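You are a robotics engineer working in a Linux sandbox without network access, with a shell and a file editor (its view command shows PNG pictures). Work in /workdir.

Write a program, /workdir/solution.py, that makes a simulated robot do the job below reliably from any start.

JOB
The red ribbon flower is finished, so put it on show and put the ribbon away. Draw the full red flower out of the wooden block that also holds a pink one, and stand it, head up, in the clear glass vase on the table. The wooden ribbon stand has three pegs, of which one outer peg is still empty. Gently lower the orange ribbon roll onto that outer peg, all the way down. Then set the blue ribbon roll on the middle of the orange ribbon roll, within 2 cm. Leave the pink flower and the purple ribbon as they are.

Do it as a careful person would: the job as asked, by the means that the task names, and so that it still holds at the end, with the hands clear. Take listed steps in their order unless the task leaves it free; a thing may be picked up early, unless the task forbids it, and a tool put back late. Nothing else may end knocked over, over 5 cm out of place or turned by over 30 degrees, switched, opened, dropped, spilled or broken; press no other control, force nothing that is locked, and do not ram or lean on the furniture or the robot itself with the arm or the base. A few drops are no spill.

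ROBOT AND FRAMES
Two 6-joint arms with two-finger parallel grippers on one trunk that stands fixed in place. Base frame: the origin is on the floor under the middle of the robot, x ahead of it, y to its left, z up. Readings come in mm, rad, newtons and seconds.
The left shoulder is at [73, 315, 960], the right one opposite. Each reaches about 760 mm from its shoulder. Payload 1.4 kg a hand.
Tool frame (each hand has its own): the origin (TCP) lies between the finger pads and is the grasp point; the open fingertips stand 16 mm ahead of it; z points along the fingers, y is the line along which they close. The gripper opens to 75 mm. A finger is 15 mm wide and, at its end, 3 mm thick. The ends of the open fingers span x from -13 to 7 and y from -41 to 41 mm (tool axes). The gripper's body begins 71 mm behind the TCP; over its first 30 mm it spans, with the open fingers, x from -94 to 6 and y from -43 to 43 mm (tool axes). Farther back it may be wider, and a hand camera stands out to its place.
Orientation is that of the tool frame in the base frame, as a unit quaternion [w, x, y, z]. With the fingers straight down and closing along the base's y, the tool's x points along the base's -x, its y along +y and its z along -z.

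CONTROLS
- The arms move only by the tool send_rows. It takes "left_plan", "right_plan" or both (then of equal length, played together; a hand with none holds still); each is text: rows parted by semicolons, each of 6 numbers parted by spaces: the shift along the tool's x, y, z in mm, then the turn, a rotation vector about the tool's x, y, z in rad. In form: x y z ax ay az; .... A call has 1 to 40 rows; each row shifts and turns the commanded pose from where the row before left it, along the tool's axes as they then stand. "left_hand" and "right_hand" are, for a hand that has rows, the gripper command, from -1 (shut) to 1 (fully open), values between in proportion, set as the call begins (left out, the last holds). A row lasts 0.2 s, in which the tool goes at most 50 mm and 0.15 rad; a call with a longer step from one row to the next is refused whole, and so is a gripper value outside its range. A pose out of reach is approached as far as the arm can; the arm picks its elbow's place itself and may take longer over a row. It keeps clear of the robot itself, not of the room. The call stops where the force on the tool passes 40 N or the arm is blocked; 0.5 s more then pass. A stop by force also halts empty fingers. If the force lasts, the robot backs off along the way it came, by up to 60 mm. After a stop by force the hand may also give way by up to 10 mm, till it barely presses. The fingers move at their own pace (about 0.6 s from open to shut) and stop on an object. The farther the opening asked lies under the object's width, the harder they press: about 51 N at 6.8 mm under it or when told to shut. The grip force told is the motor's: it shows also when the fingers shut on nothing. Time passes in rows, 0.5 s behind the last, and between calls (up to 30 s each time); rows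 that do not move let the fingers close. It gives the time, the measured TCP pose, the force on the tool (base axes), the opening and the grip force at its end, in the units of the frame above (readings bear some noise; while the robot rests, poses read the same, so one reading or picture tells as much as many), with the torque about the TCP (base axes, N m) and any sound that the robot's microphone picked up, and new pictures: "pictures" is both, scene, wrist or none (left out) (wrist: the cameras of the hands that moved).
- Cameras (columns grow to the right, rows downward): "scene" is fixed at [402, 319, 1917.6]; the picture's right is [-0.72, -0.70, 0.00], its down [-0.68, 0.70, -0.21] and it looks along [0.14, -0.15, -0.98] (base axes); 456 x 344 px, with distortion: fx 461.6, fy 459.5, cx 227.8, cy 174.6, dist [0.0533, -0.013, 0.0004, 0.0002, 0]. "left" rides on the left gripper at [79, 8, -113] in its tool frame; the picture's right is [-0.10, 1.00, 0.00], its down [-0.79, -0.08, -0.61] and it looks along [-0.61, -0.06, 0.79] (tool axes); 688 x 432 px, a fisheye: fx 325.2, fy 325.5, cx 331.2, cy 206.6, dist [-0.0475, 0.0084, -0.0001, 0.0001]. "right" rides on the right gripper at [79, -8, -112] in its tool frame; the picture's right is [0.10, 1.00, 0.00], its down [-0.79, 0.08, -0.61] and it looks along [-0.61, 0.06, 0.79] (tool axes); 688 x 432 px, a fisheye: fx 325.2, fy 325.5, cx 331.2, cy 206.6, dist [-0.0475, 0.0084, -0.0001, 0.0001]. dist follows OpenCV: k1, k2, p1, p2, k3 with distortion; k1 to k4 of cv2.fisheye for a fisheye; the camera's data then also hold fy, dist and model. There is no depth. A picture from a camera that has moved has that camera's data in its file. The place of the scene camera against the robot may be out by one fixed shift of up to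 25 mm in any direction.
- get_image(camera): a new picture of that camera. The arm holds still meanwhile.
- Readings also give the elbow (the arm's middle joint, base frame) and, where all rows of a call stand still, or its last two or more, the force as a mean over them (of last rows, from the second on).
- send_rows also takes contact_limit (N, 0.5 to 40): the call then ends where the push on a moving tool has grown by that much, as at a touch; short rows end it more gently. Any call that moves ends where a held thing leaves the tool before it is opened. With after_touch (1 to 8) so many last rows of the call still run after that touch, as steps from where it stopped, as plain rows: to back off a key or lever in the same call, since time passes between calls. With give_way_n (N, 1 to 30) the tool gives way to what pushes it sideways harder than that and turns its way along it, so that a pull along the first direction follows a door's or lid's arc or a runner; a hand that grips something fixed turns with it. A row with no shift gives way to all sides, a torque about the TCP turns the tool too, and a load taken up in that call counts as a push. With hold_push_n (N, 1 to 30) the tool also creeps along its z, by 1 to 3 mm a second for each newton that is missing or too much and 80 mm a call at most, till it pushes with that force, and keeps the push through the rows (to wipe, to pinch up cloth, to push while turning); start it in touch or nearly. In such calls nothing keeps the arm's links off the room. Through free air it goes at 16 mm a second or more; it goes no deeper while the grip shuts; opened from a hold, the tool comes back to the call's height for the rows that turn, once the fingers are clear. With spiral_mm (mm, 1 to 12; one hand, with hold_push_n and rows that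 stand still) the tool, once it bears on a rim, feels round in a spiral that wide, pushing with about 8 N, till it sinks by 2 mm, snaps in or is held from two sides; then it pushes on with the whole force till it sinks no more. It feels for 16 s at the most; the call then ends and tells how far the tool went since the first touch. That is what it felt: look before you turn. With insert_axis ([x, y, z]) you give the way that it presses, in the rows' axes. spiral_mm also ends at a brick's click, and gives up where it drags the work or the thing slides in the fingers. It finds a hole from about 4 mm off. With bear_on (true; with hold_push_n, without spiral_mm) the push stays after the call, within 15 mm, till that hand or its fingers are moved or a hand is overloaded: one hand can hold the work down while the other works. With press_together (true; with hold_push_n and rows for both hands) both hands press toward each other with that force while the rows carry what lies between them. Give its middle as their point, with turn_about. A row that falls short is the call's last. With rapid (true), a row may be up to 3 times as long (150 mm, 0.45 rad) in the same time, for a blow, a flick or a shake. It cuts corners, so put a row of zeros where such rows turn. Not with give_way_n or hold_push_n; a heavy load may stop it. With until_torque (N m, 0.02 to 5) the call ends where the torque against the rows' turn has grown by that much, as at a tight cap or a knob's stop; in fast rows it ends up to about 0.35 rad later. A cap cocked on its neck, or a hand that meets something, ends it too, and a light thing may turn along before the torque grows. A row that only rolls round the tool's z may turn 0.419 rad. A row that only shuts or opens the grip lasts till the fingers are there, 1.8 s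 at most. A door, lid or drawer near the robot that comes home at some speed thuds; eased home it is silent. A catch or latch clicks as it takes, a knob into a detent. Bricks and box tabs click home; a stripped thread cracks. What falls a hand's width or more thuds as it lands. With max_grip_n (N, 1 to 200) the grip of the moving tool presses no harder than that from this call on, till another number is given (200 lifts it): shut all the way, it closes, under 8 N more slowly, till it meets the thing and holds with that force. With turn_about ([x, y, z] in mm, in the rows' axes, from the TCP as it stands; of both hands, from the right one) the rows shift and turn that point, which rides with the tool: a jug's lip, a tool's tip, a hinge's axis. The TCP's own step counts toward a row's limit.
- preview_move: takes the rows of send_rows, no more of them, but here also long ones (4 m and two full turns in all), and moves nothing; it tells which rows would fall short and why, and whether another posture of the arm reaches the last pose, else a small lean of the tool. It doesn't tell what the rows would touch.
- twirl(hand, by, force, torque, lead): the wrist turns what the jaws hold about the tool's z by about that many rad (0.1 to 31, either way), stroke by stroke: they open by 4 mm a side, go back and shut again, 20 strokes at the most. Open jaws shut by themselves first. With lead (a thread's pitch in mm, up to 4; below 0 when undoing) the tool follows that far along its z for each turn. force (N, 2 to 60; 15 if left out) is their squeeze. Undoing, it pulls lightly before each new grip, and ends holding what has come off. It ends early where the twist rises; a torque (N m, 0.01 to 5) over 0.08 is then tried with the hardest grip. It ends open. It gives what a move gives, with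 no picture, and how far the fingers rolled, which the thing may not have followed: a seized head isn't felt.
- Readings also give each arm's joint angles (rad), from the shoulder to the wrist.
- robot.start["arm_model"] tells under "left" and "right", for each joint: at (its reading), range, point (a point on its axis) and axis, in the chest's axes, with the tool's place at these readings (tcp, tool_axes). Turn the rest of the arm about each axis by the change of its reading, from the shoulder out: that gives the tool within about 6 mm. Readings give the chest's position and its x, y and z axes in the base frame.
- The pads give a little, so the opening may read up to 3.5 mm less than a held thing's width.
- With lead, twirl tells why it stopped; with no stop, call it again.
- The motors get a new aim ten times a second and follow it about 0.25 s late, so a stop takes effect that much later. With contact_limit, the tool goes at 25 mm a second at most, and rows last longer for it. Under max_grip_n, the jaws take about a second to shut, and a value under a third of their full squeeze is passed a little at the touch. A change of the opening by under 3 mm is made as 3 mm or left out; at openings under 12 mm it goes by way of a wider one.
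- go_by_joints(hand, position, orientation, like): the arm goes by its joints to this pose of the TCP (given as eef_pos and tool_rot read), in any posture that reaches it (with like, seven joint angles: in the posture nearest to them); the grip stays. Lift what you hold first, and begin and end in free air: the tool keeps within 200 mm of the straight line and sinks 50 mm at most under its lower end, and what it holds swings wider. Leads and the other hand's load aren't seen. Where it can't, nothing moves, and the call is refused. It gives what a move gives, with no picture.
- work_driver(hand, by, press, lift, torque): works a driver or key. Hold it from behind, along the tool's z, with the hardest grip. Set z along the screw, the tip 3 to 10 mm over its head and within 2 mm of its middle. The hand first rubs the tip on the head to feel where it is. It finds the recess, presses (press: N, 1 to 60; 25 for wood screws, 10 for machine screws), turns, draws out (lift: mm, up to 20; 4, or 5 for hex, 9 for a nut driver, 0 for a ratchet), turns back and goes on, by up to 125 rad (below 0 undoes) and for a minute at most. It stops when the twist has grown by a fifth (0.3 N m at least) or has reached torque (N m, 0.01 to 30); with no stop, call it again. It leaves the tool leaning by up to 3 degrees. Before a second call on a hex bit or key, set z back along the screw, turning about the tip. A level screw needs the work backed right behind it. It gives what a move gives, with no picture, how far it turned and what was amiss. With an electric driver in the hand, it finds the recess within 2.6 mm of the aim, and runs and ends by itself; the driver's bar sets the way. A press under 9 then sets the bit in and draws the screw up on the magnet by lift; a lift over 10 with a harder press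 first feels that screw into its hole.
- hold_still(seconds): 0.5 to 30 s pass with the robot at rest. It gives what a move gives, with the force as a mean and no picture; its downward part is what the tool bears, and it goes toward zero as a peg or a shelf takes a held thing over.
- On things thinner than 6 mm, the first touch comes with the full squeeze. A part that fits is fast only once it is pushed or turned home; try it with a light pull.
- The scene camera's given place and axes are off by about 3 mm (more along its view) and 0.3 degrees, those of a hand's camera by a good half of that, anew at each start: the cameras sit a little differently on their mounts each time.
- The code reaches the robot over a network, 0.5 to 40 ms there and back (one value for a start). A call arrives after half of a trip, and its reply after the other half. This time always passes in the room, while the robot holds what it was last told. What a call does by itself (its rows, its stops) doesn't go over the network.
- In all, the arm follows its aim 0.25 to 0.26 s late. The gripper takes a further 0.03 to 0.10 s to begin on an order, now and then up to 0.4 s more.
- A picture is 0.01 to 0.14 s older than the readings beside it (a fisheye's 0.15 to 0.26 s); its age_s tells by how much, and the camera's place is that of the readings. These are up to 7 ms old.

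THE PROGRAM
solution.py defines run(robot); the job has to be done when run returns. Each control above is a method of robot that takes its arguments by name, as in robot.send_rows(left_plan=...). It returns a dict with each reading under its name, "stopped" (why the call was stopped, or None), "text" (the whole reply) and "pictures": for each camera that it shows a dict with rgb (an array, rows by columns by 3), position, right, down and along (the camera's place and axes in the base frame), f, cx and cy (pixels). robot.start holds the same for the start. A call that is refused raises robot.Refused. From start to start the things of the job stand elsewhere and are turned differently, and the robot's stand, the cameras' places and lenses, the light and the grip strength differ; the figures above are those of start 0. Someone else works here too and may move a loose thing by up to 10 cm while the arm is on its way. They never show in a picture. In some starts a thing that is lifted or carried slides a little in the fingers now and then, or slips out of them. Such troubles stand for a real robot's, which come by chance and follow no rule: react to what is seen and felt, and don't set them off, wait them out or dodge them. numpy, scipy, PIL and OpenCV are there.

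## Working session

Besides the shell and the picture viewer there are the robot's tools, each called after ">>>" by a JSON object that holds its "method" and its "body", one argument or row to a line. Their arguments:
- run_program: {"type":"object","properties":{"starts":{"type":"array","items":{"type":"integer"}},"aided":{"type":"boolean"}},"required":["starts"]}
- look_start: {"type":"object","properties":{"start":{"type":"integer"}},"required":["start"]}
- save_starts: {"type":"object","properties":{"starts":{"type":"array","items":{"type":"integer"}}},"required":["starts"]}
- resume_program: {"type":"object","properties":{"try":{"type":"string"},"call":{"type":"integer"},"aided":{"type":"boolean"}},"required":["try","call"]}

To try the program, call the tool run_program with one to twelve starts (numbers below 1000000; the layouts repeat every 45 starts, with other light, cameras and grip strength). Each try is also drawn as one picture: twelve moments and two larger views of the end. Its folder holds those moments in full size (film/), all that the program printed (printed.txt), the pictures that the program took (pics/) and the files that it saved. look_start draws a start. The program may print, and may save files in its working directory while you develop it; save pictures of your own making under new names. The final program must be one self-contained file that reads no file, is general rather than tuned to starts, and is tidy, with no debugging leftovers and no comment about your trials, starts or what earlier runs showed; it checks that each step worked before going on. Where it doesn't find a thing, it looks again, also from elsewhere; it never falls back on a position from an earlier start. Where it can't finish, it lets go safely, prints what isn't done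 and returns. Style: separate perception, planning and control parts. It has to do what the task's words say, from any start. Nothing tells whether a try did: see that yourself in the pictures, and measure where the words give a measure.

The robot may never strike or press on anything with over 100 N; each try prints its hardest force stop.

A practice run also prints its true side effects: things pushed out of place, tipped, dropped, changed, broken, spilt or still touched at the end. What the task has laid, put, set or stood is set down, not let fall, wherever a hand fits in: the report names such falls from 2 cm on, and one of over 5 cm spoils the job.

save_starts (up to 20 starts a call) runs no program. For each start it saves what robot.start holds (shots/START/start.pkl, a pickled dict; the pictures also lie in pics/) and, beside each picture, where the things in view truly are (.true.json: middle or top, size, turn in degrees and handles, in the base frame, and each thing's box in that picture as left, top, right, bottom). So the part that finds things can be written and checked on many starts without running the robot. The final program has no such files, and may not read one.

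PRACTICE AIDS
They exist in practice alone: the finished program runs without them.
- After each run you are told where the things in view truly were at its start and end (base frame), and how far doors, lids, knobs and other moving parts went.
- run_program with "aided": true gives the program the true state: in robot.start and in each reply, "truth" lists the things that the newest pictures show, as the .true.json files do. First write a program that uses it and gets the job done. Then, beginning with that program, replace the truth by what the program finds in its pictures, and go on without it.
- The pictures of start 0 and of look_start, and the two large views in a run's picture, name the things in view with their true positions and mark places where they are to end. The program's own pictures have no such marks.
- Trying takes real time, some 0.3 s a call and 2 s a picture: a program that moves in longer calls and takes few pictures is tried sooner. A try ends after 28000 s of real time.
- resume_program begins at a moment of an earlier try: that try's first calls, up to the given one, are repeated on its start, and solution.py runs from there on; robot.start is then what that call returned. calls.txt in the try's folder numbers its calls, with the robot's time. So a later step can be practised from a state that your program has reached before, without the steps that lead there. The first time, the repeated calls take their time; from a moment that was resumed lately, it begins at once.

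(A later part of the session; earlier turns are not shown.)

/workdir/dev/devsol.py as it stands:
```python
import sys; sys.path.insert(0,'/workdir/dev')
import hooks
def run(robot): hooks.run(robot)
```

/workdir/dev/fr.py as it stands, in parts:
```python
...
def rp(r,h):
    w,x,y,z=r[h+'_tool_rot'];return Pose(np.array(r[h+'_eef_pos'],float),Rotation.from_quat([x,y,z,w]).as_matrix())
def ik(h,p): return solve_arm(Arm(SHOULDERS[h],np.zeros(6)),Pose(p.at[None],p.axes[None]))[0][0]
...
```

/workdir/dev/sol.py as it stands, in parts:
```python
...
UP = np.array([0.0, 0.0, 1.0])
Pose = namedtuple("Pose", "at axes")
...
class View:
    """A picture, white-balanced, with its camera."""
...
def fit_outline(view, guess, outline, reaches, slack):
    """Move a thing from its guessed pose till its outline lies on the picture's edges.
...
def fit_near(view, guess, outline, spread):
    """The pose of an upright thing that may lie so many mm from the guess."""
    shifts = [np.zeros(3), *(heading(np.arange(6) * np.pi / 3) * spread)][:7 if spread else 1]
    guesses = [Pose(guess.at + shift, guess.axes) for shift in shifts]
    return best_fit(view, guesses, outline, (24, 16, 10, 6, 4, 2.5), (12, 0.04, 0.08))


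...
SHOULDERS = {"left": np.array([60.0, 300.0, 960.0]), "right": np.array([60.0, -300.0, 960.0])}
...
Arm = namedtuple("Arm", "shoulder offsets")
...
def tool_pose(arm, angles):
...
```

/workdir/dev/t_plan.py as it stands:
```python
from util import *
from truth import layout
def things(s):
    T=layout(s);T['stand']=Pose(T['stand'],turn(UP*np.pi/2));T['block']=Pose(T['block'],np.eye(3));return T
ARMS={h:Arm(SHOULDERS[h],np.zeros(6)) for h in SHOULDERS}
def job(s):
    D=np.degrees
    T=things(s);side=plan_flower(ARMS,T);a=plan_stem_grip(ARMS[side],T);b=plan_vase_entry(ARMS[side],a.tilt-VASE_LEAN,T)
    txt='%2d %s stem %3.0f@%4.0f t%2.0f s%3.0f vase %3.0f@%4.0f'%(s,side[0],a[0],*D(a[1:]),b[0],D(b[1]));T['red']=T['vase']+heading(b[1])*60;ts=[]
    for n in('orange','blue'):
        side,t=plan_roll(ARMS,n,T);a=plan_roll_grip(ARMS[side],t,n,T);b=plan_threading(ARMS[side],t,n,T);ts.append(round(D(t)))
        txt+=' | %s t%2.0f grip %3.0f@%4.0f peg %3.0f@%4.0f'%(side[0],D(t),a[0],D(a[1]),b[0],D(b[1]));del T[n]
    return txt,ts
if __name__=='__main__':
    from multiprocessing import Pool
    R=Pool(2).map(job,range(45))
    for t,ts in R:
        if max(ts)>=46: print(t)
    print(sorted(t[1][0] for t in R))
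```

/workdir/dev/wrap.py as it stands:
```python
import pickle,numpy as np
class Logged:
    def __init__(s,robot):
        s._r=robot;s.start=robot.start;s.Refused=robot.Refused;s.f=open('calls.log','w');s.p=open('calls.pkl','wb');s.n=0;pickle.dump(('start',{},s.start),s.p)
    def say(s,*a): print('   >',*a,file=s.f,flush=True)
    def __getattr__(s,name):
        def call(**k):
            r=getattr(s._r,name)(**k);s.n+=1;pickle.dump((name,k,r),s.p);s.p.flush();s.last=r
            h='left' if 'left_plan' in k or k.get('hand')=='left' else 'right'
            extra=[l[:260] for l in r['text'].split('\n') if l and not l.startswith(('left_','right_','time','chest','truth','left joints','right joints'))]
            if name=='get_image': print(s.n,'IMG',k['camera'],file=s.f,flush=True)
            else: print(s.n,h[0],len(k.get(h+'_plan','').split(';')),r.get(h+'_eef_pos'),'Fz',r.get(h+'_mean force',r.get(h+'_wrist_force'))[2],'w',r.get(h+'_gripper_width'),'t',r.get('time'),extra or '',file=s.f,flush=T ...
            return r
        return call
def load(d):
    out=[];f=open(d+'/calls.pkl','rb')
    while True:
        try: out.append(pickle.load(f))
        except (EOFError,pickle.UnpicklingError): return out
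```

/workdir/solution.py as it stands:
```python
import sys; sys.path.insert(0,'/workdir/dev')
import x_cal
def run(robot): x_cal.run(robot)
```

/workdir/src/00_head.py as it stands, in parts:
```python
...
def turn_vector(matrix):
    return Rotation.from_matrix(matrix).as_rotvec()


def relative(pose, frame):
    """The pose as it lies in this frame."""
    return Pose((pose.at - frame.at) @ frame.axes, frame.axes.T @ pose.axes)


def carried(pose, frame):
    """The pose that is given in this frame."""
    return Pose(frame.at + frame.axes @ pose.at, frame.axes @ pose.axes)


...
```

>>> {"method": "run_program", "body": {
  "starts": [73,65],
  "aided": true
}}

```text
start 73: the program ran to its end; ended at 152 s after 115 calls; force stops 0; side effects: none; picture: runs/025_start73/film.png
truly, at the start (base frame, mm): finished flower middle [621.0, 230.0, 868.0], turned -90.0 degrees; glass vase middle [615.0, 76.0, 825.0], turned 62.0 degrees; ribbon roll middle [478.0, -293.0, 772.0], turned 26.0 degrees; third ribbon stand peg top [630.0, -215.0, 776.0], turned -90.0 degrees; ribbon roll middle [466.0, -171.0, 772.0], turned -155.0 degrees; ribbon end middle [466.0, -271.0, 773.0], its own corners [[499.0, -274.0, 760.0], [443.0, -293.0, 760.0], [443.0, -293.0, 785.0], [499.0, -274.0, 785.0]], 16% lying open; glued petal middle [439.0, 233.0, 954.0], its own corners [[446.0, 241.0, 949.0], [431.0, 243.0, 963.0], [429.0, 226.0, 962.0], [445.0, 224.0, 949.0]], 84% lying open; ribbon end middle [453.0, -196.0, 773.0], its own corners [[440.0, -183.0, 760.0], [470.0, -204.0, 760.0], [470.0, -204.0, 785.0], [440.0, -183.0, 785.0]], 17% lying open; glued petal middle [455.0, 256.0, 954.0], its own corners [[465.0, 253.0, 949.0], [458.0, 268.0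, 962.0], [443.0, 261.0, 962.0], [450.0, 246.0, 949.0]], 84% lying open; glued petal middle [446.0, 230.0, 965.0], its own corners [[450.0, 238.0, 958.0], [443.0, 238.0, 977.0], [443.0, 222.0, 977.0], [450.0, 222.0, 958.0]], 44% lying open; finished flower middle [471.0, 230.0, 868.0], turned -90.0 degrees; glued petal middle [466.0, 250.0, 966.0], its own corners [[474.0, 247.0, 959.0], [473.0, 253.0, 979.0], [457.0, 253.0, 978.0], [458.0, 246.0, 958.0]], 42% lying open; glued petal middle [451.0, 206.0, 954.0], its own corners [[448.0, 216.0, 948.0], [439.0, 204.0, 963.0], [453.0, 194.0, 963.0], [462.0, 208.0, 950.0]], 82% lying open; glued petal middle [483.0, 253.0, 955.0], its own corners [[486.0, 242.0, 951.0], [495.0, 255.0, 965.0], [482.0, 265.0, 964.0], [473.0, 252.0, 950.0]], 78% lying open; glued petal middle [465.0, 211.0, 966.0], its own corners [[457.0, 214.0, 958.0], [456.0, 208.0, 978.0], [472.0, 207.0, 979.0], [474.0, 213.0, 959.0]], 38% lying open; glued petal middle [476.0, 204.0, 955.0], its own corners [[466.0, 207.0, 950.0], [471.0, 192.0, 964.0], [487.0, 198.0, 965.0], [482.0, 213.0, 951.0]], 81% lying open
truly, at the end (base frame, mm): finished flower middle [621.0, 230.0, 868.0], turned -90.0 degrees; glass vase middle [615.0, 76.0, 825.0], turned 62.0 degrees; ribbon roll middle [478.0, -293.0, 772.0], turned 26.0 degrees; third ribbon stand peg top [630.0, -215.0, 776.0], turned -90.0 degrees; ribbon roll middle [466.0, -171.0, 772.0], turned -155.0 degrees; glued petal middle [451.0, 206.0, 954.0], its own corners [[448.0, 216.0, 948.0], [439.0, 204.0, 963.0], [453.0, 194.0, 963.0], [462.0, 208.0, 950.0]], 82% lying open; glued petal middle [476.0, 204.0, 955.0], its own corners [[466.0, 207.0, 950.0], [471.0, 192.0, 964.0], [487.0, 198.0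, 965.0], [482.0, 213.0, 951.0]], 81% lying open; glued petal middle [465.0, 211.0, 966.0], its own corners [[457.0, 214.0, 958.0], [456.0, 208.0, 978.0], [472.0, 207.0, 979.0], [474.0, 213.0, 959.0]], 38% lying open; glued petal middle [446.0, 230.0, 965.0], its own corners [[450.0, 238.0, 958.0], [443.0, 238.0, 977.0], [443.0, 222.0, 977.0], [450.0, 222.0, 958.0]], 44% lying open; glued petal middle [439.0, 233.0, 954.0], its own corners [[446.0, 241.0, 949.0], [431.0, 243.0, 963.0], [429.0, 226.0, 962.0], [445.0, 224.0, 949.0]], 84% lying open; glued petal middle [495.0, 226.0, 956.0], its own corners [[487.0, 219.0, 950.0], [502.0, 217.0, 965.0], [504.0, 233.0, 966.0], [490.0, 235.0, 950.0]], 80% lying open; glued petal middle [486.0, 230.0, 967.0], its own corners [[483.0, 222.0, 959.0], [489.0, 222.0, 979.0], [488.0, 238.0, 979.0], [483.0, 238.0, 959.0]], 37% lying open; finished flower middle [471.0, 230.0, 868.0], turned -90.0 degrees; glued petal middle [466.0, 250.0, 966.0], its own corners [[474.0, 247.0, 959.0], [473.0, 253.0, 979.0], [457.0, 253.0, 978.0], [458.0, 246.0, 958.0]], 42% lying open; glued petal middle [455.0, 256.0, 954.0], its own corners [[465.0, 253.0, 949.0], [458.0, 268.0, 962.0], [443.0, 261.0, 962.0], [450.0, 246.0, 949.0]], 84% lying open; glued petal middle [483.0, 253.0, 955.0], its own corners [[486.0, 242.0, 951.0], [495.0, 255.0, 965.0], [482.0, 265.0, 964.0], [473.0, 252.0, 950.0]], 78% lying open

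start 65: the program ran to its end; ended at 149 s after 114 calls; force stops 0; side effects: none; picture: runs/025_start65/film.png
truly, at the start (base frame, mm): finished flower middle [571.0, 180.0, 868.0], turned -90.0 degrees; glass vase middle [429.0, -37.0, 825.0], turned -77.0 degrees; ribbon roll middle [481.0, -284.0, 772.0], turned -101.0 degrees; third ribbon stand peg top [580.0, -265.0, 776.0], turned -90.0 degrees; ribbon roll middle [437.0, -181.0, 772.0], turned -41.0 degrees; glued petal middle [405.0, 206.0, 954.0], its own corners [[415.0, 203.0, 949.0], [408.0, 218.0, 962.0], [393.0, 211.0, 962.0], [400.0, 196.0, 949.0]], 84% lying open; finished flower middle [421.0, 180.0, 868.0], turned -90.0 degrees; glued petal middle [433.0, 203.0, 955.0], its own corners [[436.0, 192.0, 951.0], [445.0, 205.0, 965.0], [432.0, 215.0, 964.0], [423.0, 202.0, 950.0]], 78% lying open; glued petal middle [416.0, 200.0, 966.0], its own corners [[424.0, 197.0, 959.0], [423.0, 203.0, 979.0], [407.0, 203.0, 978.0], [408.0, 196.0, 958.0]], 42% lying open; glued petal middle [389.0, 183.0, 954.0], its own corners [[396.0, 191.0, 949.0], [381.0, 193.0, 963.0], [379.0, 176.0, 962.0], [395.0, 174.0, 949.0]], 84% lying open; glued petal middle [396.0, 180.0, 965.0], its own corners [[400.0, 188.0, 958.0], [393.0, 188.0, 977.0], [393.0, 172.0, 977.0], [400.0, 172.0, 958.0]], 44% lying open; glued petal middle [436.0, 180.0, 967.0], its own corners [[433.0, 172.0, 959.0], [439.0, 172.0, 979.0], [438.0, 188.0, 979.0], [433.0, 188.0, 959.0]], 37% lying open; glued petal middle [445.0, 176.0, 956.0], its own corners [[437.0, 169.0, 950.0], [452.0, 167.0, 965.0], [454.0, 183.0, 966.0], [440.0, 185.0, 950.0]], 80% lying open; ribbon end middle [505.0, -288.0, 773.0], its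 own corners [[483.0, -312.0, 760.0], [502.0, -256.0, 760.0], [502.0, -256.0, 785.0], [483.0, -312.0, 785.0]], 16% lying open; glued petal middle [401.0, 156.0, 954.0], its own corners [[398.0, 166.0, 948.0], [389.0, 154.0, 963.0], [403.0, 144.0, 963.0], [412.0, 158.0, 950.0]], 82% lying open; glued petal middle [415.0, 161.0, 966.0], its own corners [[407.0, 164.0, 958.0], [406.0, 158.0, 978.0], [422.0, 157.0, 979.0], [424.0, 163.0, 959.0]], 38% lying open
truly, at the end (base frame, mm): finished flower middle [571.0, 180.0, 868.0], turned -90.0 degrees; glass vase middle [429.0, -37.0, 825.0], turned -77.0 degrees; ribbon roll middle [481.0, -284.0, 772.0], turned -101.0 degrees; third ribbon stand peg top [580.0, -265.0, 776.0], turned -90.0 degrees; ribbon roll middle [437.0, -181.0, 772.0], turned -41.0 degrees; glued petal middle [401.0, 156.0, 954.0], its own corners [[398.0, 166.0, 948.0], [389.0, 154.0, 963.0], [403.0, 144.0, 963.0], [412.0, 158.0, 950.0]], 82% lying open; glued petal middle [426.0, 154.0, 955.0], its own corners [[416.0, 157.0, 950.0], [421.0, 142.0, 964.0], [437.0, 148.0, 965.0], [432.0, 163.0, 951.0]], 81% lying open; glued petal middle [415.0, 161.0, 966.0], its own corners [[407.0, 164.0, 958.0], [406.0, 158.0, 978.0], [422.0, 157.0, 979.0], [424.0, 163.0, 959.0]], 38% lying open; glued petal middle [389.0, 183.0, 954.0], its own corners [[396.0, 191.0, 949.0], [381.0, 193.0, 963.0], [379.0, 176.0, 962.0], [395.0, 174.0, 949.0]], 84% lying open; finished flower middle [421.0, 180.0, 868.0], turned -90.0 degrees; glued petal middle [396.0, 180.0, 965.0], its own corners [[400.0, 188.0, 958.0], [393.0, 188.0, 977.0], [393.0, 172.0, 977.0], [400.0, 172.0, 958.0]], 44% lying open; glued petal middle [445.0, 176.0, 956.0], its own corners [[437.0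, 169.0, 950.0], [452.0, 167.0, 965.0], [454.0, 183.0, 966.0], [440.0, 185.0, 950.0]], 80% lying open; glued petal middle [436.0, 180.0, 967.0], its own corners [[433.0, 172.0, 959.0], [439.0, 172.0, 979.0], [438.0, 188.0, 979.0], [433.0, 188.0, 959.0]], 37% lying open; glued petal middle [405.0, 206.0, 954.0], its own corners [[415.0, 203.0, 949.0], [408.0, 218.0, 962.0], [393.0, 211.0, 962.0], [400.0, 196.0, 949.0]], 84% lying open; glued petal middle [416.0, 200.0, 966.0], its own corners [[424.0, 197.0, 959.0], [423.0, 203.0, 979.0], [407.0, 203.0, 978.0], [408.0, 196.0, 958.0]], 42% lying open; glued petal middle [433.0, 203.0, 955.0], its own corners [[436.0, 192.0, 951.0], [445.0, 205.0, 965.0], [432.0, 215.0, 964.0], [423.0, 202.0, 950.0]], 78% lying open
```

```bash
cd /workdir && cp dev/devsol.py solution.py; cat > dev/c1.py <<'EOF'
import sys; sys.path.insert(0,'/workdir/dev')
from util import *
from wrap import load
from fr import rp,ik
from t_plan import things
def job(run):
    C=load('/workdir/runs/'+run);T=things(int(run.split('start')[1])%45);out=[];B=T['block']
    for n,(name,k,r) in enumerate(C):
        if name=='send_rows': last=r
        if name!='get_image' or k['camera']!='left': continue
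        read=rp(last,'left');v=View(r['pictures']['left'])
        f=fit_near(v,B,block_outline,25)
        if f.support<0.6: continue
        P=carried(relative(read,f),B);v.origin,v.axes=carried(relative(Pose(v.origin,v.axes),read),P)
        f2=fit_outline(v,B,block_outline,(3,2.5,2.5),(20,0.2,0.2));P=carried(relative(P,f2),B)
        out.append((n,tuple(read),tuple(P),f2.support,v.origin,B.at,last['left_wrist_force'],last['left_wrist_torque']))
    return out
if __name__=='__main__':
    from multiprocessing import Pool
    runs=sys.argv[1:];R=dict(zip(runs,Pool(2).map(job,runs)));pickle.dump(R,open('/workdir/dev/cal.pkl','wb'));print([len(x) for x in R.values()])
EOF
OMP_NUM_THREADS=1 python3 dev/c1.py 025_start73 025_start65; cat > dev/c2.py <<'EOF'
import sys; sys.path.insert(0,'/workdir/dev')
from util import *
from fr import ik
np.set_printoptions(formatter={'float':lambda x:'%5.1f'%x},linewidth=200)
R=pickle.load(open('/workdir/dev/cal.pkl','rb'));A=Arm(SHOULDERS['left'],np.zeros(6))
def jac(q):
    P=tool_pose(A,q);J=[]
    for s in np.eye(6)*1e-5:
        Q=tool_pose(A,q+s);J.append(np.r_[Q.at-P.at,turn_vector(Q.axes@P.axes.T)]/1e-5)
    return np.array(J).T,P
def feats(read,q,J):
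    F={}
    F['off']=J*np.pi/180
    F['gain']=J*q*np.pi/180
    F['sin']=np.hstack([J*np.sin(q),J*np.cos(q)])*np.pi/180
    r=read.at-A.shoulder
    F['baseT']=np.vstack([np.eye(3),np.zeros((3,3))])
    F['baseR']=np.array([np.r_[np.cross(e,r),e] for e in np.eye(3)[:2]]).T*np.pi/180
    F['toolT']=np.vstack([read.axes,np.zeros((3,3))])
    F['toolR']=np.vstack([np.zeros((3,2)),read.axes[:,:2]])*np.pi/180
    c=read.axes@[-44,0,-110];tq=np.array([(J[:3,i]+np.cross(J[3:,i],c))@-UP for i in range(6)])
    F['sag']=(J*tq/300)[:,1:]*np.pi/180
    F['sgn']=(J*np.tanh(tq/10))[:,3:]*np.pi/180
    return F
for run,D in R.items():
    rows=[]
    for n,read,P,sup,cam,B,*_ in D:
        read,P=Pose(*read),Pose(*P);q=ik('left',read);J,_=jac(q);e=np.r_[P.at-read.at,turn_vector(P.axes@read.axes.T)]
        # residual at the block: shift there, and turn
        S=np.eye(6);d=B-read.at;S[:3,3:]=-np.cross(np.eye(3),d);S[3:]*=180/np.pi/0.3
        rows.append((feats(read,q,J),e,S,q))
    print(run,'raw pos',np.std([r[1][:3] for r in rows],0),np.mean([r[1][:3] for r in rows],0),'rot',np.degrees(np.std([r[1][3:] for r in rows],0)))
    for keys in ('off','off sag','off sgn','off gain','off baseT','off baseR','off baseT baseR','off toolT','off toolR','off baseT toolT','off baseT baseR toolT toolR','off baseT baseR toolT toolR sag','off baseT baseR toolT toolR sag sin'):
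        X=np.vstack([r[2]@np.hstack([r[0][k] for k in keys.split()]) for r in rows]);y=np.concatenate([r[2]@r[1] for r in rows]);w=np.ones(len(y))
        for _ in range(5):
            b=np.linalg.lstsq(X*w[:,None],y*w,rcond=1e-4)[0];res=y-X@b;w=1/np.sqrt(1+(res/3)**2)
        res=res.reshape(-1,6);m=1.48*np.median(abs(res),0)
        print('%-30s'%keys[:30],m[:3],m[3:]*0.3,b if len(b)<17 else '')
EOF
OMP_NUM_THREADS=1 python3 dev/c2.py
```

```text
[35, 37]
025_start73 raw pos [  8.4   7.3  10.9] [-16.9   0.0   9.5] rot [  5.3   3.9   1.8]
off                            [ 12.0  15.2   4.7] [  0.3   0.3   0.5] [ -0.9  -5.1   7.6  -9.3   3.6  -5.3]
off sag                        [  8.8  12.6   3.2] [  0.9   0.9   0.5] [ -1.1  -9.4   8.6  -7.6   3.5  -5.3   3.1  -2.6   2.1   7.8  -0.0]
off sgn                        [ 12.7  11.7   4.6] [  0.6   0.6   0.5] [ -1.1  -5.0   6.7  -8.6   3.5  -5.3   0.4   0.7  -0.0]
off gain                       [  3.1   2.7   3.0] [  0.5   0.8   1.9] [ -1.2  -8.0   8.8  -8.6   3.6  -5.3   2.6   2.9  -0.2  -0.5  -0.2  -0.1]
off baseT                      [  2.9   2.3   2.6] [  0.4   0.3   0.6] [ -1.2  -0.8   1.2  -7.1   3.7  -5.4 -23.9  -0.7   4.2]
off baseR                      [  9.2  10.0   4.0] [  1.5   0.7   0.7] [ -1.0  -7.0   6.6  -7.9   3.4  -5.2   0.1   1.9]
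off baseT baseR                [  2.6   2.2   2.4] [  0.4   0.2   0.6] [ -1.2  -0.4   0.9  -7.0   3.7  -5.5 -24.9  -0.5   3.1   0.0  -0.3]
off toolT                      [  4.1   3.9   3.2] [  0.3   0.3   0.7] [ -1.5  -3.0   5.7  -9.4   3.8  -5.5  -1.1  -0.6 -14.8]
off toolR                      [  9.8  17.0   4.7] [  0.4   0.4   0.4] [ -0.9  -5.2   7.8  -9.2   3.5  -5.3  -0.4  -0.0]
off baseT toolT                [  2.1   2.0   1.6] [  0.3   0.4   0.6] [ -1.2  -0.7   1.6  -7.5   3.7  -5.4 -23.2  -0.4   5.8  -1.4   1.8  -0.4]
off baseT baseR toolT toolR    [  2.2   2.1   1.5] [  0.4   0.3   0.5] [ -1.2  -0.4   1.2  -7.2   3.6  -5.4 -23.7   0.1   3.8   0.0  -0.3  -1.5   0.8  -0.7  -0.4   0.0]
off baseT baseR toolT toolR sa [  1.2   2.0   1.2] [  0.2   0.2   0.3] 
off baseT baseR toolT toolR sa [  1.0   1.6   1.0] [  0.2   0.3   0.3] 
025_start65 raw pos [  6.9   5.4   8.4] [ 10.3  -9.1  -8.5] rot [  1.4   1.0   0.5]
off                            [  5.4   8.5   5.3] [  0.7   0.9   1.0] [ -1.1   4.4  -5.4   5.8   0.3  -2.7]
off sag                        [  2.4   6.8   3.1] [  0.6   0.6   0.9] [ -1.2   6.8  -8.0   5.2   1.1  -3.0  -2.2   3.7  -0.3  -5.3  -0.0]
off sgn                        [  3.5   9.0   5.5] [  0.7   0.4   1.1] [ -1.1   4.7  -5.9   5.8   0.7  -2.6   0.5  -0.4  -0.0]
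off gain                       [  3.9   2.9   1.8] [  0.5   0.4   1.9] [  0.2   7.0  -5.6   6.1   0.1  -2.6  -4.1  -4.4  -1.3  -0.6  -0.2  -0.2]
off baseT                      [  2.7   2.0   1.4] [  0.5   0.7   0.2] [  0.1  -1.2   1.4   5.2   0.4  -1.8  26.9  -2.1  -5.8]
off baseR                      [  5.3   5.1   5.2] [  0.7   0.8   1.0] [ -1.4   8.4  -4.9   5.1   1.0  -2.9   1.2  -3.9]
off baseT baseR                [  2.2   1.8   1.5] [  0.5   0.7   0.2] [ -0.1  -0.1   0.9   5.5   0.3  -2.1  25.3  -2.8  -7.6   0.7  -0.9]
off toolT                      [  4.1   2.7   2.8] [  0.6   0.7   0.3] [  0.1   2.2  -4.0   7.0   0.1  -1.8  -0.0  -0.5  15.0]
off toolR                      [  6.2   6.3   5.1] [  0.6   0.5   0.8] [ -1.3   4.0  -4.9   5.2   0.6  -3.1   0.4   0.7]
off baseT toolT                [  2.1   2.0   1.0] [  0.6   0.7   0.3] [  0.2  -1.0   1.5   5.1   0.3  -1.6  26.5  -2.3  -4.1  -1.7  -0.5   0.9]
off baseT baseR toolT toolR    [  1.7   2.0   1.1] [  0.6   0.5   0.3] [  0.1   0.1   0.9   5.4   0.3  -1.8  24.7  -3.4  -5.4   0.6  -0.8  -1.5   0.4   1.1   0.2  -0.0]
off baseT baseR toolT toolR sa [  0.8   1.8   0.9] [  0.4   0.2   0.2] 
off baseT baseR toolT toolR sa [  0.8   1.4   0.6] [  0.3   0.2   0.2] 
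```

```bash
cd /workdir && cat > dev/c3.py <<'EOF'
import sys; sys.path.insert(0,'/workdir/dev')
from util import *
from fr import ik,rp
from wrap import load
np.set_printoptions(formatter={'float':lambda x:'%5.1f'%x},linewidth=200)
R=pickle.load(open('/workdir/dev/cal.pkl','rb'));A=Arm(SHOULDERS['left'],np.zeros(6))
for run,D in R.items():
    C0=load('/workdir/runs/'+run)[0][2];qs=ik('left',rp(C0,'left'));qh=ik('right',rp(C0,'right'));print(run,'start',np.degrees(qs),'home',np.degrees(qh))
    Q=[ik('left',Pose(*d[1])) for d in D]
    def res(x,ref):
        dq=np.radians(x[:6]);t=x[6:] if ref is None else tool_pose(A,ref).at-tool_pose(A,ref+dq).at;o=[]
        for d,q in zip(D,Q):
            read,P=Pose(*d[1]),Pose(*d[2]);M=carried(relative(read,tool_pose(A,q)),tool_pose(A,q+dq));M=Pose(M.at+t,M.axes)
            B=carried(relative(Pose(d[5],np.eye(3)),P),M);o.append(np.r_[B.at-d[5],np.degrees(turn_vector(B.axes))/0.3])
        return np.concatenate(o)
    for nm,ref in (('free',None),('start',qs),('home',qh)):
        s=least_squares(res,np.zeros(9 if ref is None else 6),args=(ref,),loss='soft_l1',f_scale=3);m=1.48*np.median(abs(s.fun.reshape(-1,6)),0);dq=np.radians(s.x[:6])
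        print('%-6s'%nm,m[:3],m[3:]*0.3,s.x,'cost %.0f'%s.cost,*([tool_pose(A,r).at-tool_pose(A,r+dq).at for r in (qs,qh)] if ref is None else []))
EOF
OMP_NUM_THREADS=1 python3 dev/c3.py
```

```text
025_start73 start [  0.2   8.1  27.3  54.6  -0.6   0.7] home [ -0.2  26.8   3.3  59.8  -0.5  -0.3]
free   [  3.4   2.3   2.5] [  0.4   0.3   0.5] [ -1.4  -0.8   1.2  -7.0   4.0  -5.3 -23.2   0.5   3.6] cost 337 [-23.4  -1.1   4.5] [-24.0   1.2   3.4]
start  [  3.7   2.0   2.1] [  0.4   0.3   0.5] [ -1.1  -0.6   1.1  -7.0   4.0  -5.2] cost 353
home   [  3.8   2.6   2.3] [  0.3   0.3   0.5] [ -1.5  -1.1   1.3  -6.8   4.0  -5.3] cost 344
025_start65 start [  0.4  26.6   3.3  59.6   0.3   0.2] home [ -0.2  26.8   3.1  59.7  -0.5  -0.2]
free   [  2.3   1.9   1.4] [  0.5   0.7   0.2] [  0.1  -1.1   1.4   5.2   0.4  -1.8  26.9  -2.2  -6.4] cost 258 [ 27.6   0.2  -6.4] [ 27.6  -0.1  -6.5]
start  [  2.2   1.5   1.2] [  0.5   0.6   0.3] [ -0.1  -1.6   2.1   4.9   0.4  -1.9] cost 291
home   [  2.2   1.6   1.2] [  0.5   0.6   0.3] [ -0.1  -1.5   2.1   5.0   0.4  -1.9] cost 283
```

```bash
cd /workdir && wc -l src/*.py && cat src/00_head.py src/10_view.py src/12_search.py
```

```text
   90 src/00_head.py
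  100 src/10_view.py
  135 src/12_search.py
  226 src/14_outline.py
  224 src/20_plan.py
  125 src/22_tasks.py
  128 src/30_control.py
  451 src/40_job.py
 1479 total
"""Stand the red flower in the vase, then thread the orange and the blue roll on the free outer peg.

Lengths are in mm and poses in the robot's base frame.  Four parts follow:
perception (pictures to poses), planning (poses to paths that keep clear),
control (paths to rows) and the job, which checks each step before the next.
"""
from collections import namedtuple
from functools import cached_property, partial
from itertools import combinations, product

import cv2
import numpy as np
from scipy.ndimage import map_coordinates
from scipy.optimize import least_squares
from scipy.spatial.transform import Rotation

# The sizes of the things of the job.
TABLE_Z = 760.0
STAND_HALF = np.array([129.6, 42.2])
STAND_HEIGHT = 16.2
BEVEL = 3.0
PEG_PITCH = 85.0
PEG_RADIUS = 3.75
PEG_TOP = 94.7
BLOCK_HALF = np.array([110.0, 40.0])
BLOCK_HEIGHT = 50.0
HOLE_PITCH = 75.0
ROLL_HEIGHT = 25.0
HOLE_RADIUS = 5.8
VASE_RADIUS, VASE_BORE = 36.2, 34.5
VASE_HEIGHT = 130.0
FOOT_HEIGHT = 11.0
STEM_LENGTH = 168.0
HEAD_RADIUS = 45.0
HEAD_HEIGHT = 50.0

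# A roll's radius and height; the arc in degrees that its loose end covers, and how far that stands off at last;
# its core's outline as a Fourier series; and the mix of R, G and B in which its ribbon is darkest.
Roll = namedtuple("Roll", "radius height end_arc end_gap core mix")
ROLLS = {
    "orange": Roll(26.55, 24.5, 140, 8.5, [(21.5, 0), (1.07, -1.2), (0.69, 2.8), (0.37, -0.4), (0.19, 2.4), (0.15, -1.6)],
                   (-0.3, 1, 0)),
    "blue": Roll(28.3, 24.2, 70, 3.5, [(20.5, 0), (0.21, 1.7)], (1, 0, -0.3)),
}

UP = np.array([0.0, 0.0, 1.0])

Pose = namedtuple("Pose", "at axes")


class Trouble(Exception):
    """A step cannot be finished."""


def unit(vector):
    return vector / np.linalg.norm(vector, axis=-1, keepdims=True)


def turn(vector):
    """The rotation matrix of a rotation vector."""
    return Rotation.from_rotvec(vector).as_matrix()


def turn_vector(matrix):
    return Rotation.from_matrix(matrix).as_rotvec()


def relative(pose, frame):
    """The pose as it lies in this frame."""
    return Pose((pose.at - frame.at) @ frame.axes, frame.axes.T @ pose.axes)


def carried(pose, frame):
    """The pose that is given in this frame."""
    return Pose(frame.at + frame.axes @ pose.at, frame.axes @ pose.axes)


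def heading(angle):
    """Level unit vectors at these angles from the x axis."""
    return np.stack([np.cos(angle), np.sin(angle), np.zeros_like(angle)], -1)


def at_height(point, z):
    return np.array([point[0], point[1], z], float)


def level_distance(a, b):
    return float(np.hypot(a[0] - b[0], a[1] - b[1]))


# ----------------------------------------------------------------------------
# Perception: cameras and colours
# ----------------------------------------------------------------------------

# Hue and its half width in degrees, then the saturations at which a colour sets in and is full.
COLOURS = {
    "red": (2, 22, 0.35, 0.65),
    "orange": (3, 24, 0.20, 0.45),
    "blue": (215, 25, 0.20, 0.45),
    "purple": (280, 32, 0.20, 0.45),
    "pink": (335, 20, 0.15, 0.30),
    "wood": (33, 18, 0.14, 0.28),
}


def ramp(value, low, high):
    return np.clip((value - low) / (high - low), 0, 1)


class View:
    """A picture, white-balanced, with its camera."""

    def __init__(self, picture):
        left, _, right = np.linalg.svd(np.column_stack([picture[k] for k in ("right", "down", "along")]))
        self.axes = left @ right
        self.origin = np.array(picture["position"], float)
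        self.focal = np.array([picture["f"], picture.get("fy", picture["f"])])
        self.centre = np.array([picture["cx"], picture["cy"]])
        self.dist = np.array(picture["dist"], float)
        self.fisheye = picture["model"] == "fisheye"
        self.rgb = self._balanced(picture["rgb"].astype(np.float32))
        self._images = {}

    @staticmethod
    def _balanced(rgb):
        pixels = rgb[::3, ::3].reshape(-1, 3)
        bright = pixels[pixels.mean(1) > np.percentile(pixels.mean(1), 55)]
        grey = np.median(bright, 0)
        for _ in range(2):
            ratio = bright / grey
            plain = np.ptp(ratio, axis=1) < 0.12 * ratio.max(1)
            if plain.any():
                grey = np.median(bright[plain], 0)
        return (rgb / np.maximum(grey, 1) * 0.7).astype(np.float32)

    @cached_property
    def hsv(self):
        return cv2.cvtColor(cv2.GaussianBlur(self.rgb, (0, 0), 0.6), cv2.COLOR_RGB2HSV)

    @cached_property
    def grey(self):
        return self.rgb.mean(2)

    def mixed(self, mix):
        """The weighted sum of the red, green and blue channels."""
        if mix not in self._images:
            self._images[mix] = self.rgb @ np.float32(mix)
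        return self._images[mix]

    def colour(self, name):
        """How much each pixel has this colour, from 0 to 1."""
        if name not in self._images:
            hue, saturation, value = self.hsv.transpose(2, 0, 1)
            if name == "white":
                share = ramp(saturation, 0.45, 0.2) * ramp(value, 0.2, 0.35)
            else:
                middle, width, faint, full = COLOURS[name]
                off = np.abs((hue - middle + 180) % 360 - 180)
                share = ramp(off, width, 0.6 * width) * ramp(saturation, faint, full) * ramp(value, 0.06, 0.14)
            self._images[name] = share.astype(np.float32)
        return self._images[name]

    def project(self, points):
        local = (points - self.origin) @ self.axes
        across = np.maximum(np.hypot(local[..., 0], local[..., 1]), 1e-9)
        if self.fisheye:
            angle = np.arctan2(across, local[..., 2])
            radius = angle * np.polyval(np.r_[self.dist[::-1], 1], angle ** 2)
        else:
            slope = np.minimum(across / np.maximum(local[..., 2], 1e-6), 1.5)
            radius = slope * np.polyval([self.dist[1], self.dist[0], 1], slope ** 2)
        return local[..., :2] * (radius / across)[..., None] * self.focal + self.centre

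    def inside(self, pixels, margin=2):
        rows, columns = self.rgb.shape[:2]
        good = np.all((pixels >= margin) & (pixels <= np.array([columns, rows]) - 1 - margin), -1)
        if self.fisheye:
            good &= np.linalg.norm((pixels - self.centre) / self.focal, axis=-1) < 1.03
        return good

    def sample(self, image, points, outside=0.0):
        """The values of an image where these points in space appear."""
        pixels = self.project(points)
        return np.where(self.inside(pixels), read_pixels(image, pixels), outside)


def read_pixels(image, pixels):
    return map_coordinates(image, [pixels[..., 1], pixels[..., 0]], order=1, mode="nearest")


# ----------------------------------------------------------------------------
# Perception: finding things on level planes
# ----------------------------------------------------------------------------

WORKSPACE = (np.array([560.0, 40.0]), np.array([340.0, 620.0]))
CELL = 2.0


class Plane:
    """A level patch at some height, onto which a view's images are laid."""

    def __init__(self, view, height, near=None, span=None):
        middle, half = WORKSPACE if near is None else (near[:2], (span, span))
        x, y = (np.arange(m - h, m + h, CELL) for m, h in zip(middle, half))
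        self.points = np.stack([*np.meshgrid(x, y, indexing="ij"), np.full((len(x), len(y)), TABLE_Z + height)], -1)
        self.pixels = view.project(self.points)
        self.seen = view.inside(self.pixels).astype(np.float32)

    def lay(self, image):
        return read_pixels(image, self.pixels) * self.seen

    def within(self, point, distance):
        return np.hypot(*(self.points[..., :2] - point[:2]).transpose(2, 0, 1)) < distance

    def best(self, score):
        """The point of the highest score, on the table, and that score."""
        cell = np.unravel_index(np.argmax(score), score.shape)
        return at_height(self.points[cell], TABLE_Z), float(score[cell])


def stencil_grid(reach):
    steps = np.arange(-int(reach / CELL) - 1, int(reach / CELL) + 2) * CELL
    return np.meshgrid(steps, steps, indexing="ij")


def mean_under(image, stencil):
    return cv2.filter2D(image, -1, (stencil / stencil.sum()).astype(np.float32), borderType=cv2.BORDER_CONSTANT)


def ring_mean(image, inner, outer):
    radius = np.hypot(*stencil_grid(outer))
    return mean_under(image, (radius >= inner) & (radius <= outer))


def find_roll(view, name, height=ROLL_HEIGHT, near=None, span=None):
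    """Where a ring of this colour lies round a white core, or None."""
    plane = Plane(view, height, near, span)
    colour, white = plane.lay(view.colour(name)), plane.lay(view.colour("white"))
    ring = np.minimum(ring_mean(colour, 21, 28), 0.6) / 0.6
    core = ring_mean(white, 8, 17) * (1 - ring_mean(colour, 0, 17))
    grey = plane.lay(view.grey)
    hole = ramp(1 - ring_mean(grey, 0, 4) / np.maximum(ring_mean(grey, 9, 16), 0.1), 0.03, 0.3)
    at, score = plane.best(ring * core ** 2 * hole * (1 - ring_mean(colour, 40, 48)))
    return at if score > 0.25 else None


def find_head(view, name, near=None, span=None):
    """The place on the table under a flower's head of this colour, or None."""
    plane = Plane(view, FOOT_HEIGHT + STEM_LENGTH + HEAD_HEIGHT / 2, near, span)
    colour = plane.lay(view.colour(name))
    at, score = plane.best(ring_mean(colour, 8, 38) - 0.5 * ring_mean(colour, 50, 62))
    return at if score > 0.3 else None


def find_board(view, image, half, height, near, span):
    """The pose of the rectangle, with its middle within span of near, that the image fills best, or None."""
    plane = Plane(view, height, near, span + half[0] + 30)
    filled = plane.lay(image)
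    layers = np.dstack([filled, plane.seen - filled, plane.within(near, span)]).astype(np.float32)
    middle = (np.array(filled.shape[::-1]) - 1) / 2
    inner, outer = (tuple(np.int32(size[::-1] / CELL) * 2 + 1) for size in (half, half + 18))
    found = []
    for degrees in range(0, 180, 3):
        spin = cv2.getRotationMatrix2D(tuple(middle), degrees, 1)
        spun = cv2.warpAffine(layers, spin, filled.shape[::-1], flags=cv2.INTER_LINEAR | cv2.WARP_INVERSE_MAP)
        under, round_it = (cv2.boxFilter(spun, -1, size, normalize=False) for size in (inner, outer))
        border = (round_it - under)[..., 0] / (np.prod(outer) - np.prod(inner))
        score = (under[..., 0] - 0.3 * under[..., 1]) / np.prod(inner) - 0.5 * border - (spun[..., 2] < 0.5)
        _, best, _, cell = cv2.minMaxLoc(score)
        found.append((best, degrees, spin @ [*cell, 1]))
    score, degrees, cell = max(found, key=lambda each: each[0])
    if score < 0.25:
        return None
    return Pose(at_height(plane.points[0, 0, :2] + cell[::-1] * CELL, TABLE_Z), turn(UP * np.radians(degrees)))


def find_vase(view, near=None, span=None):
    """Where the thin dark ring of the vase's rim shows, or None."""
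    plane = Plane(view, VASE_HEIGHT, near, span)
    if not plane.seen[1:].any():
        return None
    cell_pixels = np.median(np.linalg.norm(np.diff(plane.pixels, axis=0), axis=-1)[plane.seen[1:] > 0])
    grey = plane.lay(cv2.GaussianBlur(view.grey, (0, 0), max(0.5 * cell_pixels, 0.3)))
    plain = plane.lay(view.colour("white"))

    def shifted(image, offset):
        move = np.float32([[1, 0, -offset[1] / CELL], [0, 1, -offset[0] / CELL]])
        return cv2.warpAffine(image, move, image.shape[::-1])

    score, ways = 0, heading(np.linspace(0, 2 * np.pi, 32, endpoint=False))
    for way in ways:
        beside = np.minimum(shifted(grey, way * (VASE_RADIUS - 5)), shifted(grey, way * (VASE_RADIUS + 5)))
        darker = 1 - shifted(grey, way * VASE_RADIUS) / np.maximum(beside, 0.1)
        score = score + ramp(darker, 0, 0.15) * shifted(plain, way * (VASE_RADIUS - 6))
    at, score = plane.best(score / len(ways))
    return at if score > 0.45 else None


def find_stand(view, purple):
    """The stand under the purple roll; its x axis points from the free outer peg to that roll."""
    roll = view.project(purple + UP * (STAND_HEIGHT + ROLL_HEIGHT / 2))
    rim = view.project(purple + UP * (STAND_HEIGHT + ROLL_HEIGHT / 2) + view.axes[:, 0] * 32)
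    wood = cv2.circle(view.colour("wood").copy(), np.int32(roll), int(np.linalg.norm(rim - roll)), 1, -1)
    stand = find_board(view, wood, STAND_HALF, STAND_HEIGHT / 2, purple, PEG_PITCH + 20)
    if stand is not None and stand.axes[:, 0] @ (purple - stand.at) < 0:
        stand = Pose(stand.at, turn(UP * np.pi) @ stand.axes)
    return stand


def survey(view):
    """All things of the job as the scene camera shows them; those not seen are left out."""
    found = {name: find_roll(view, name) for name in ("orange", "blue")}
    found["vase"], found["pink"] = find_vase(view), find_head(view, "pink")
    found["purple"] = find_roll(view, "purple", STAND_HEIGHT + ROLL_HEIGHT)
    if found["purple"] is not None:
        found["stand"] = find_stand(view, found["purple"])
    if found["pink"] is not None:
        heads = cv2.dilate(np.maximum(view.colour("pink"), view.colour("red")), np.ones((3, 3)))
        wood = np.maximum(view.colour("wood"), 0.3 * heads)
        found["block"] = block = find_board(view, wood, BLOCK_HALF, BLOCK_HEIGHT / 2, found["pink"], BLOCK_HALF[0])
        if block is not None:
            found["red"] = find_head(view, "red", 2 * block.at - found["pink"], 130)
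    return {name: place for name, place in found.items() if place is not None}
```

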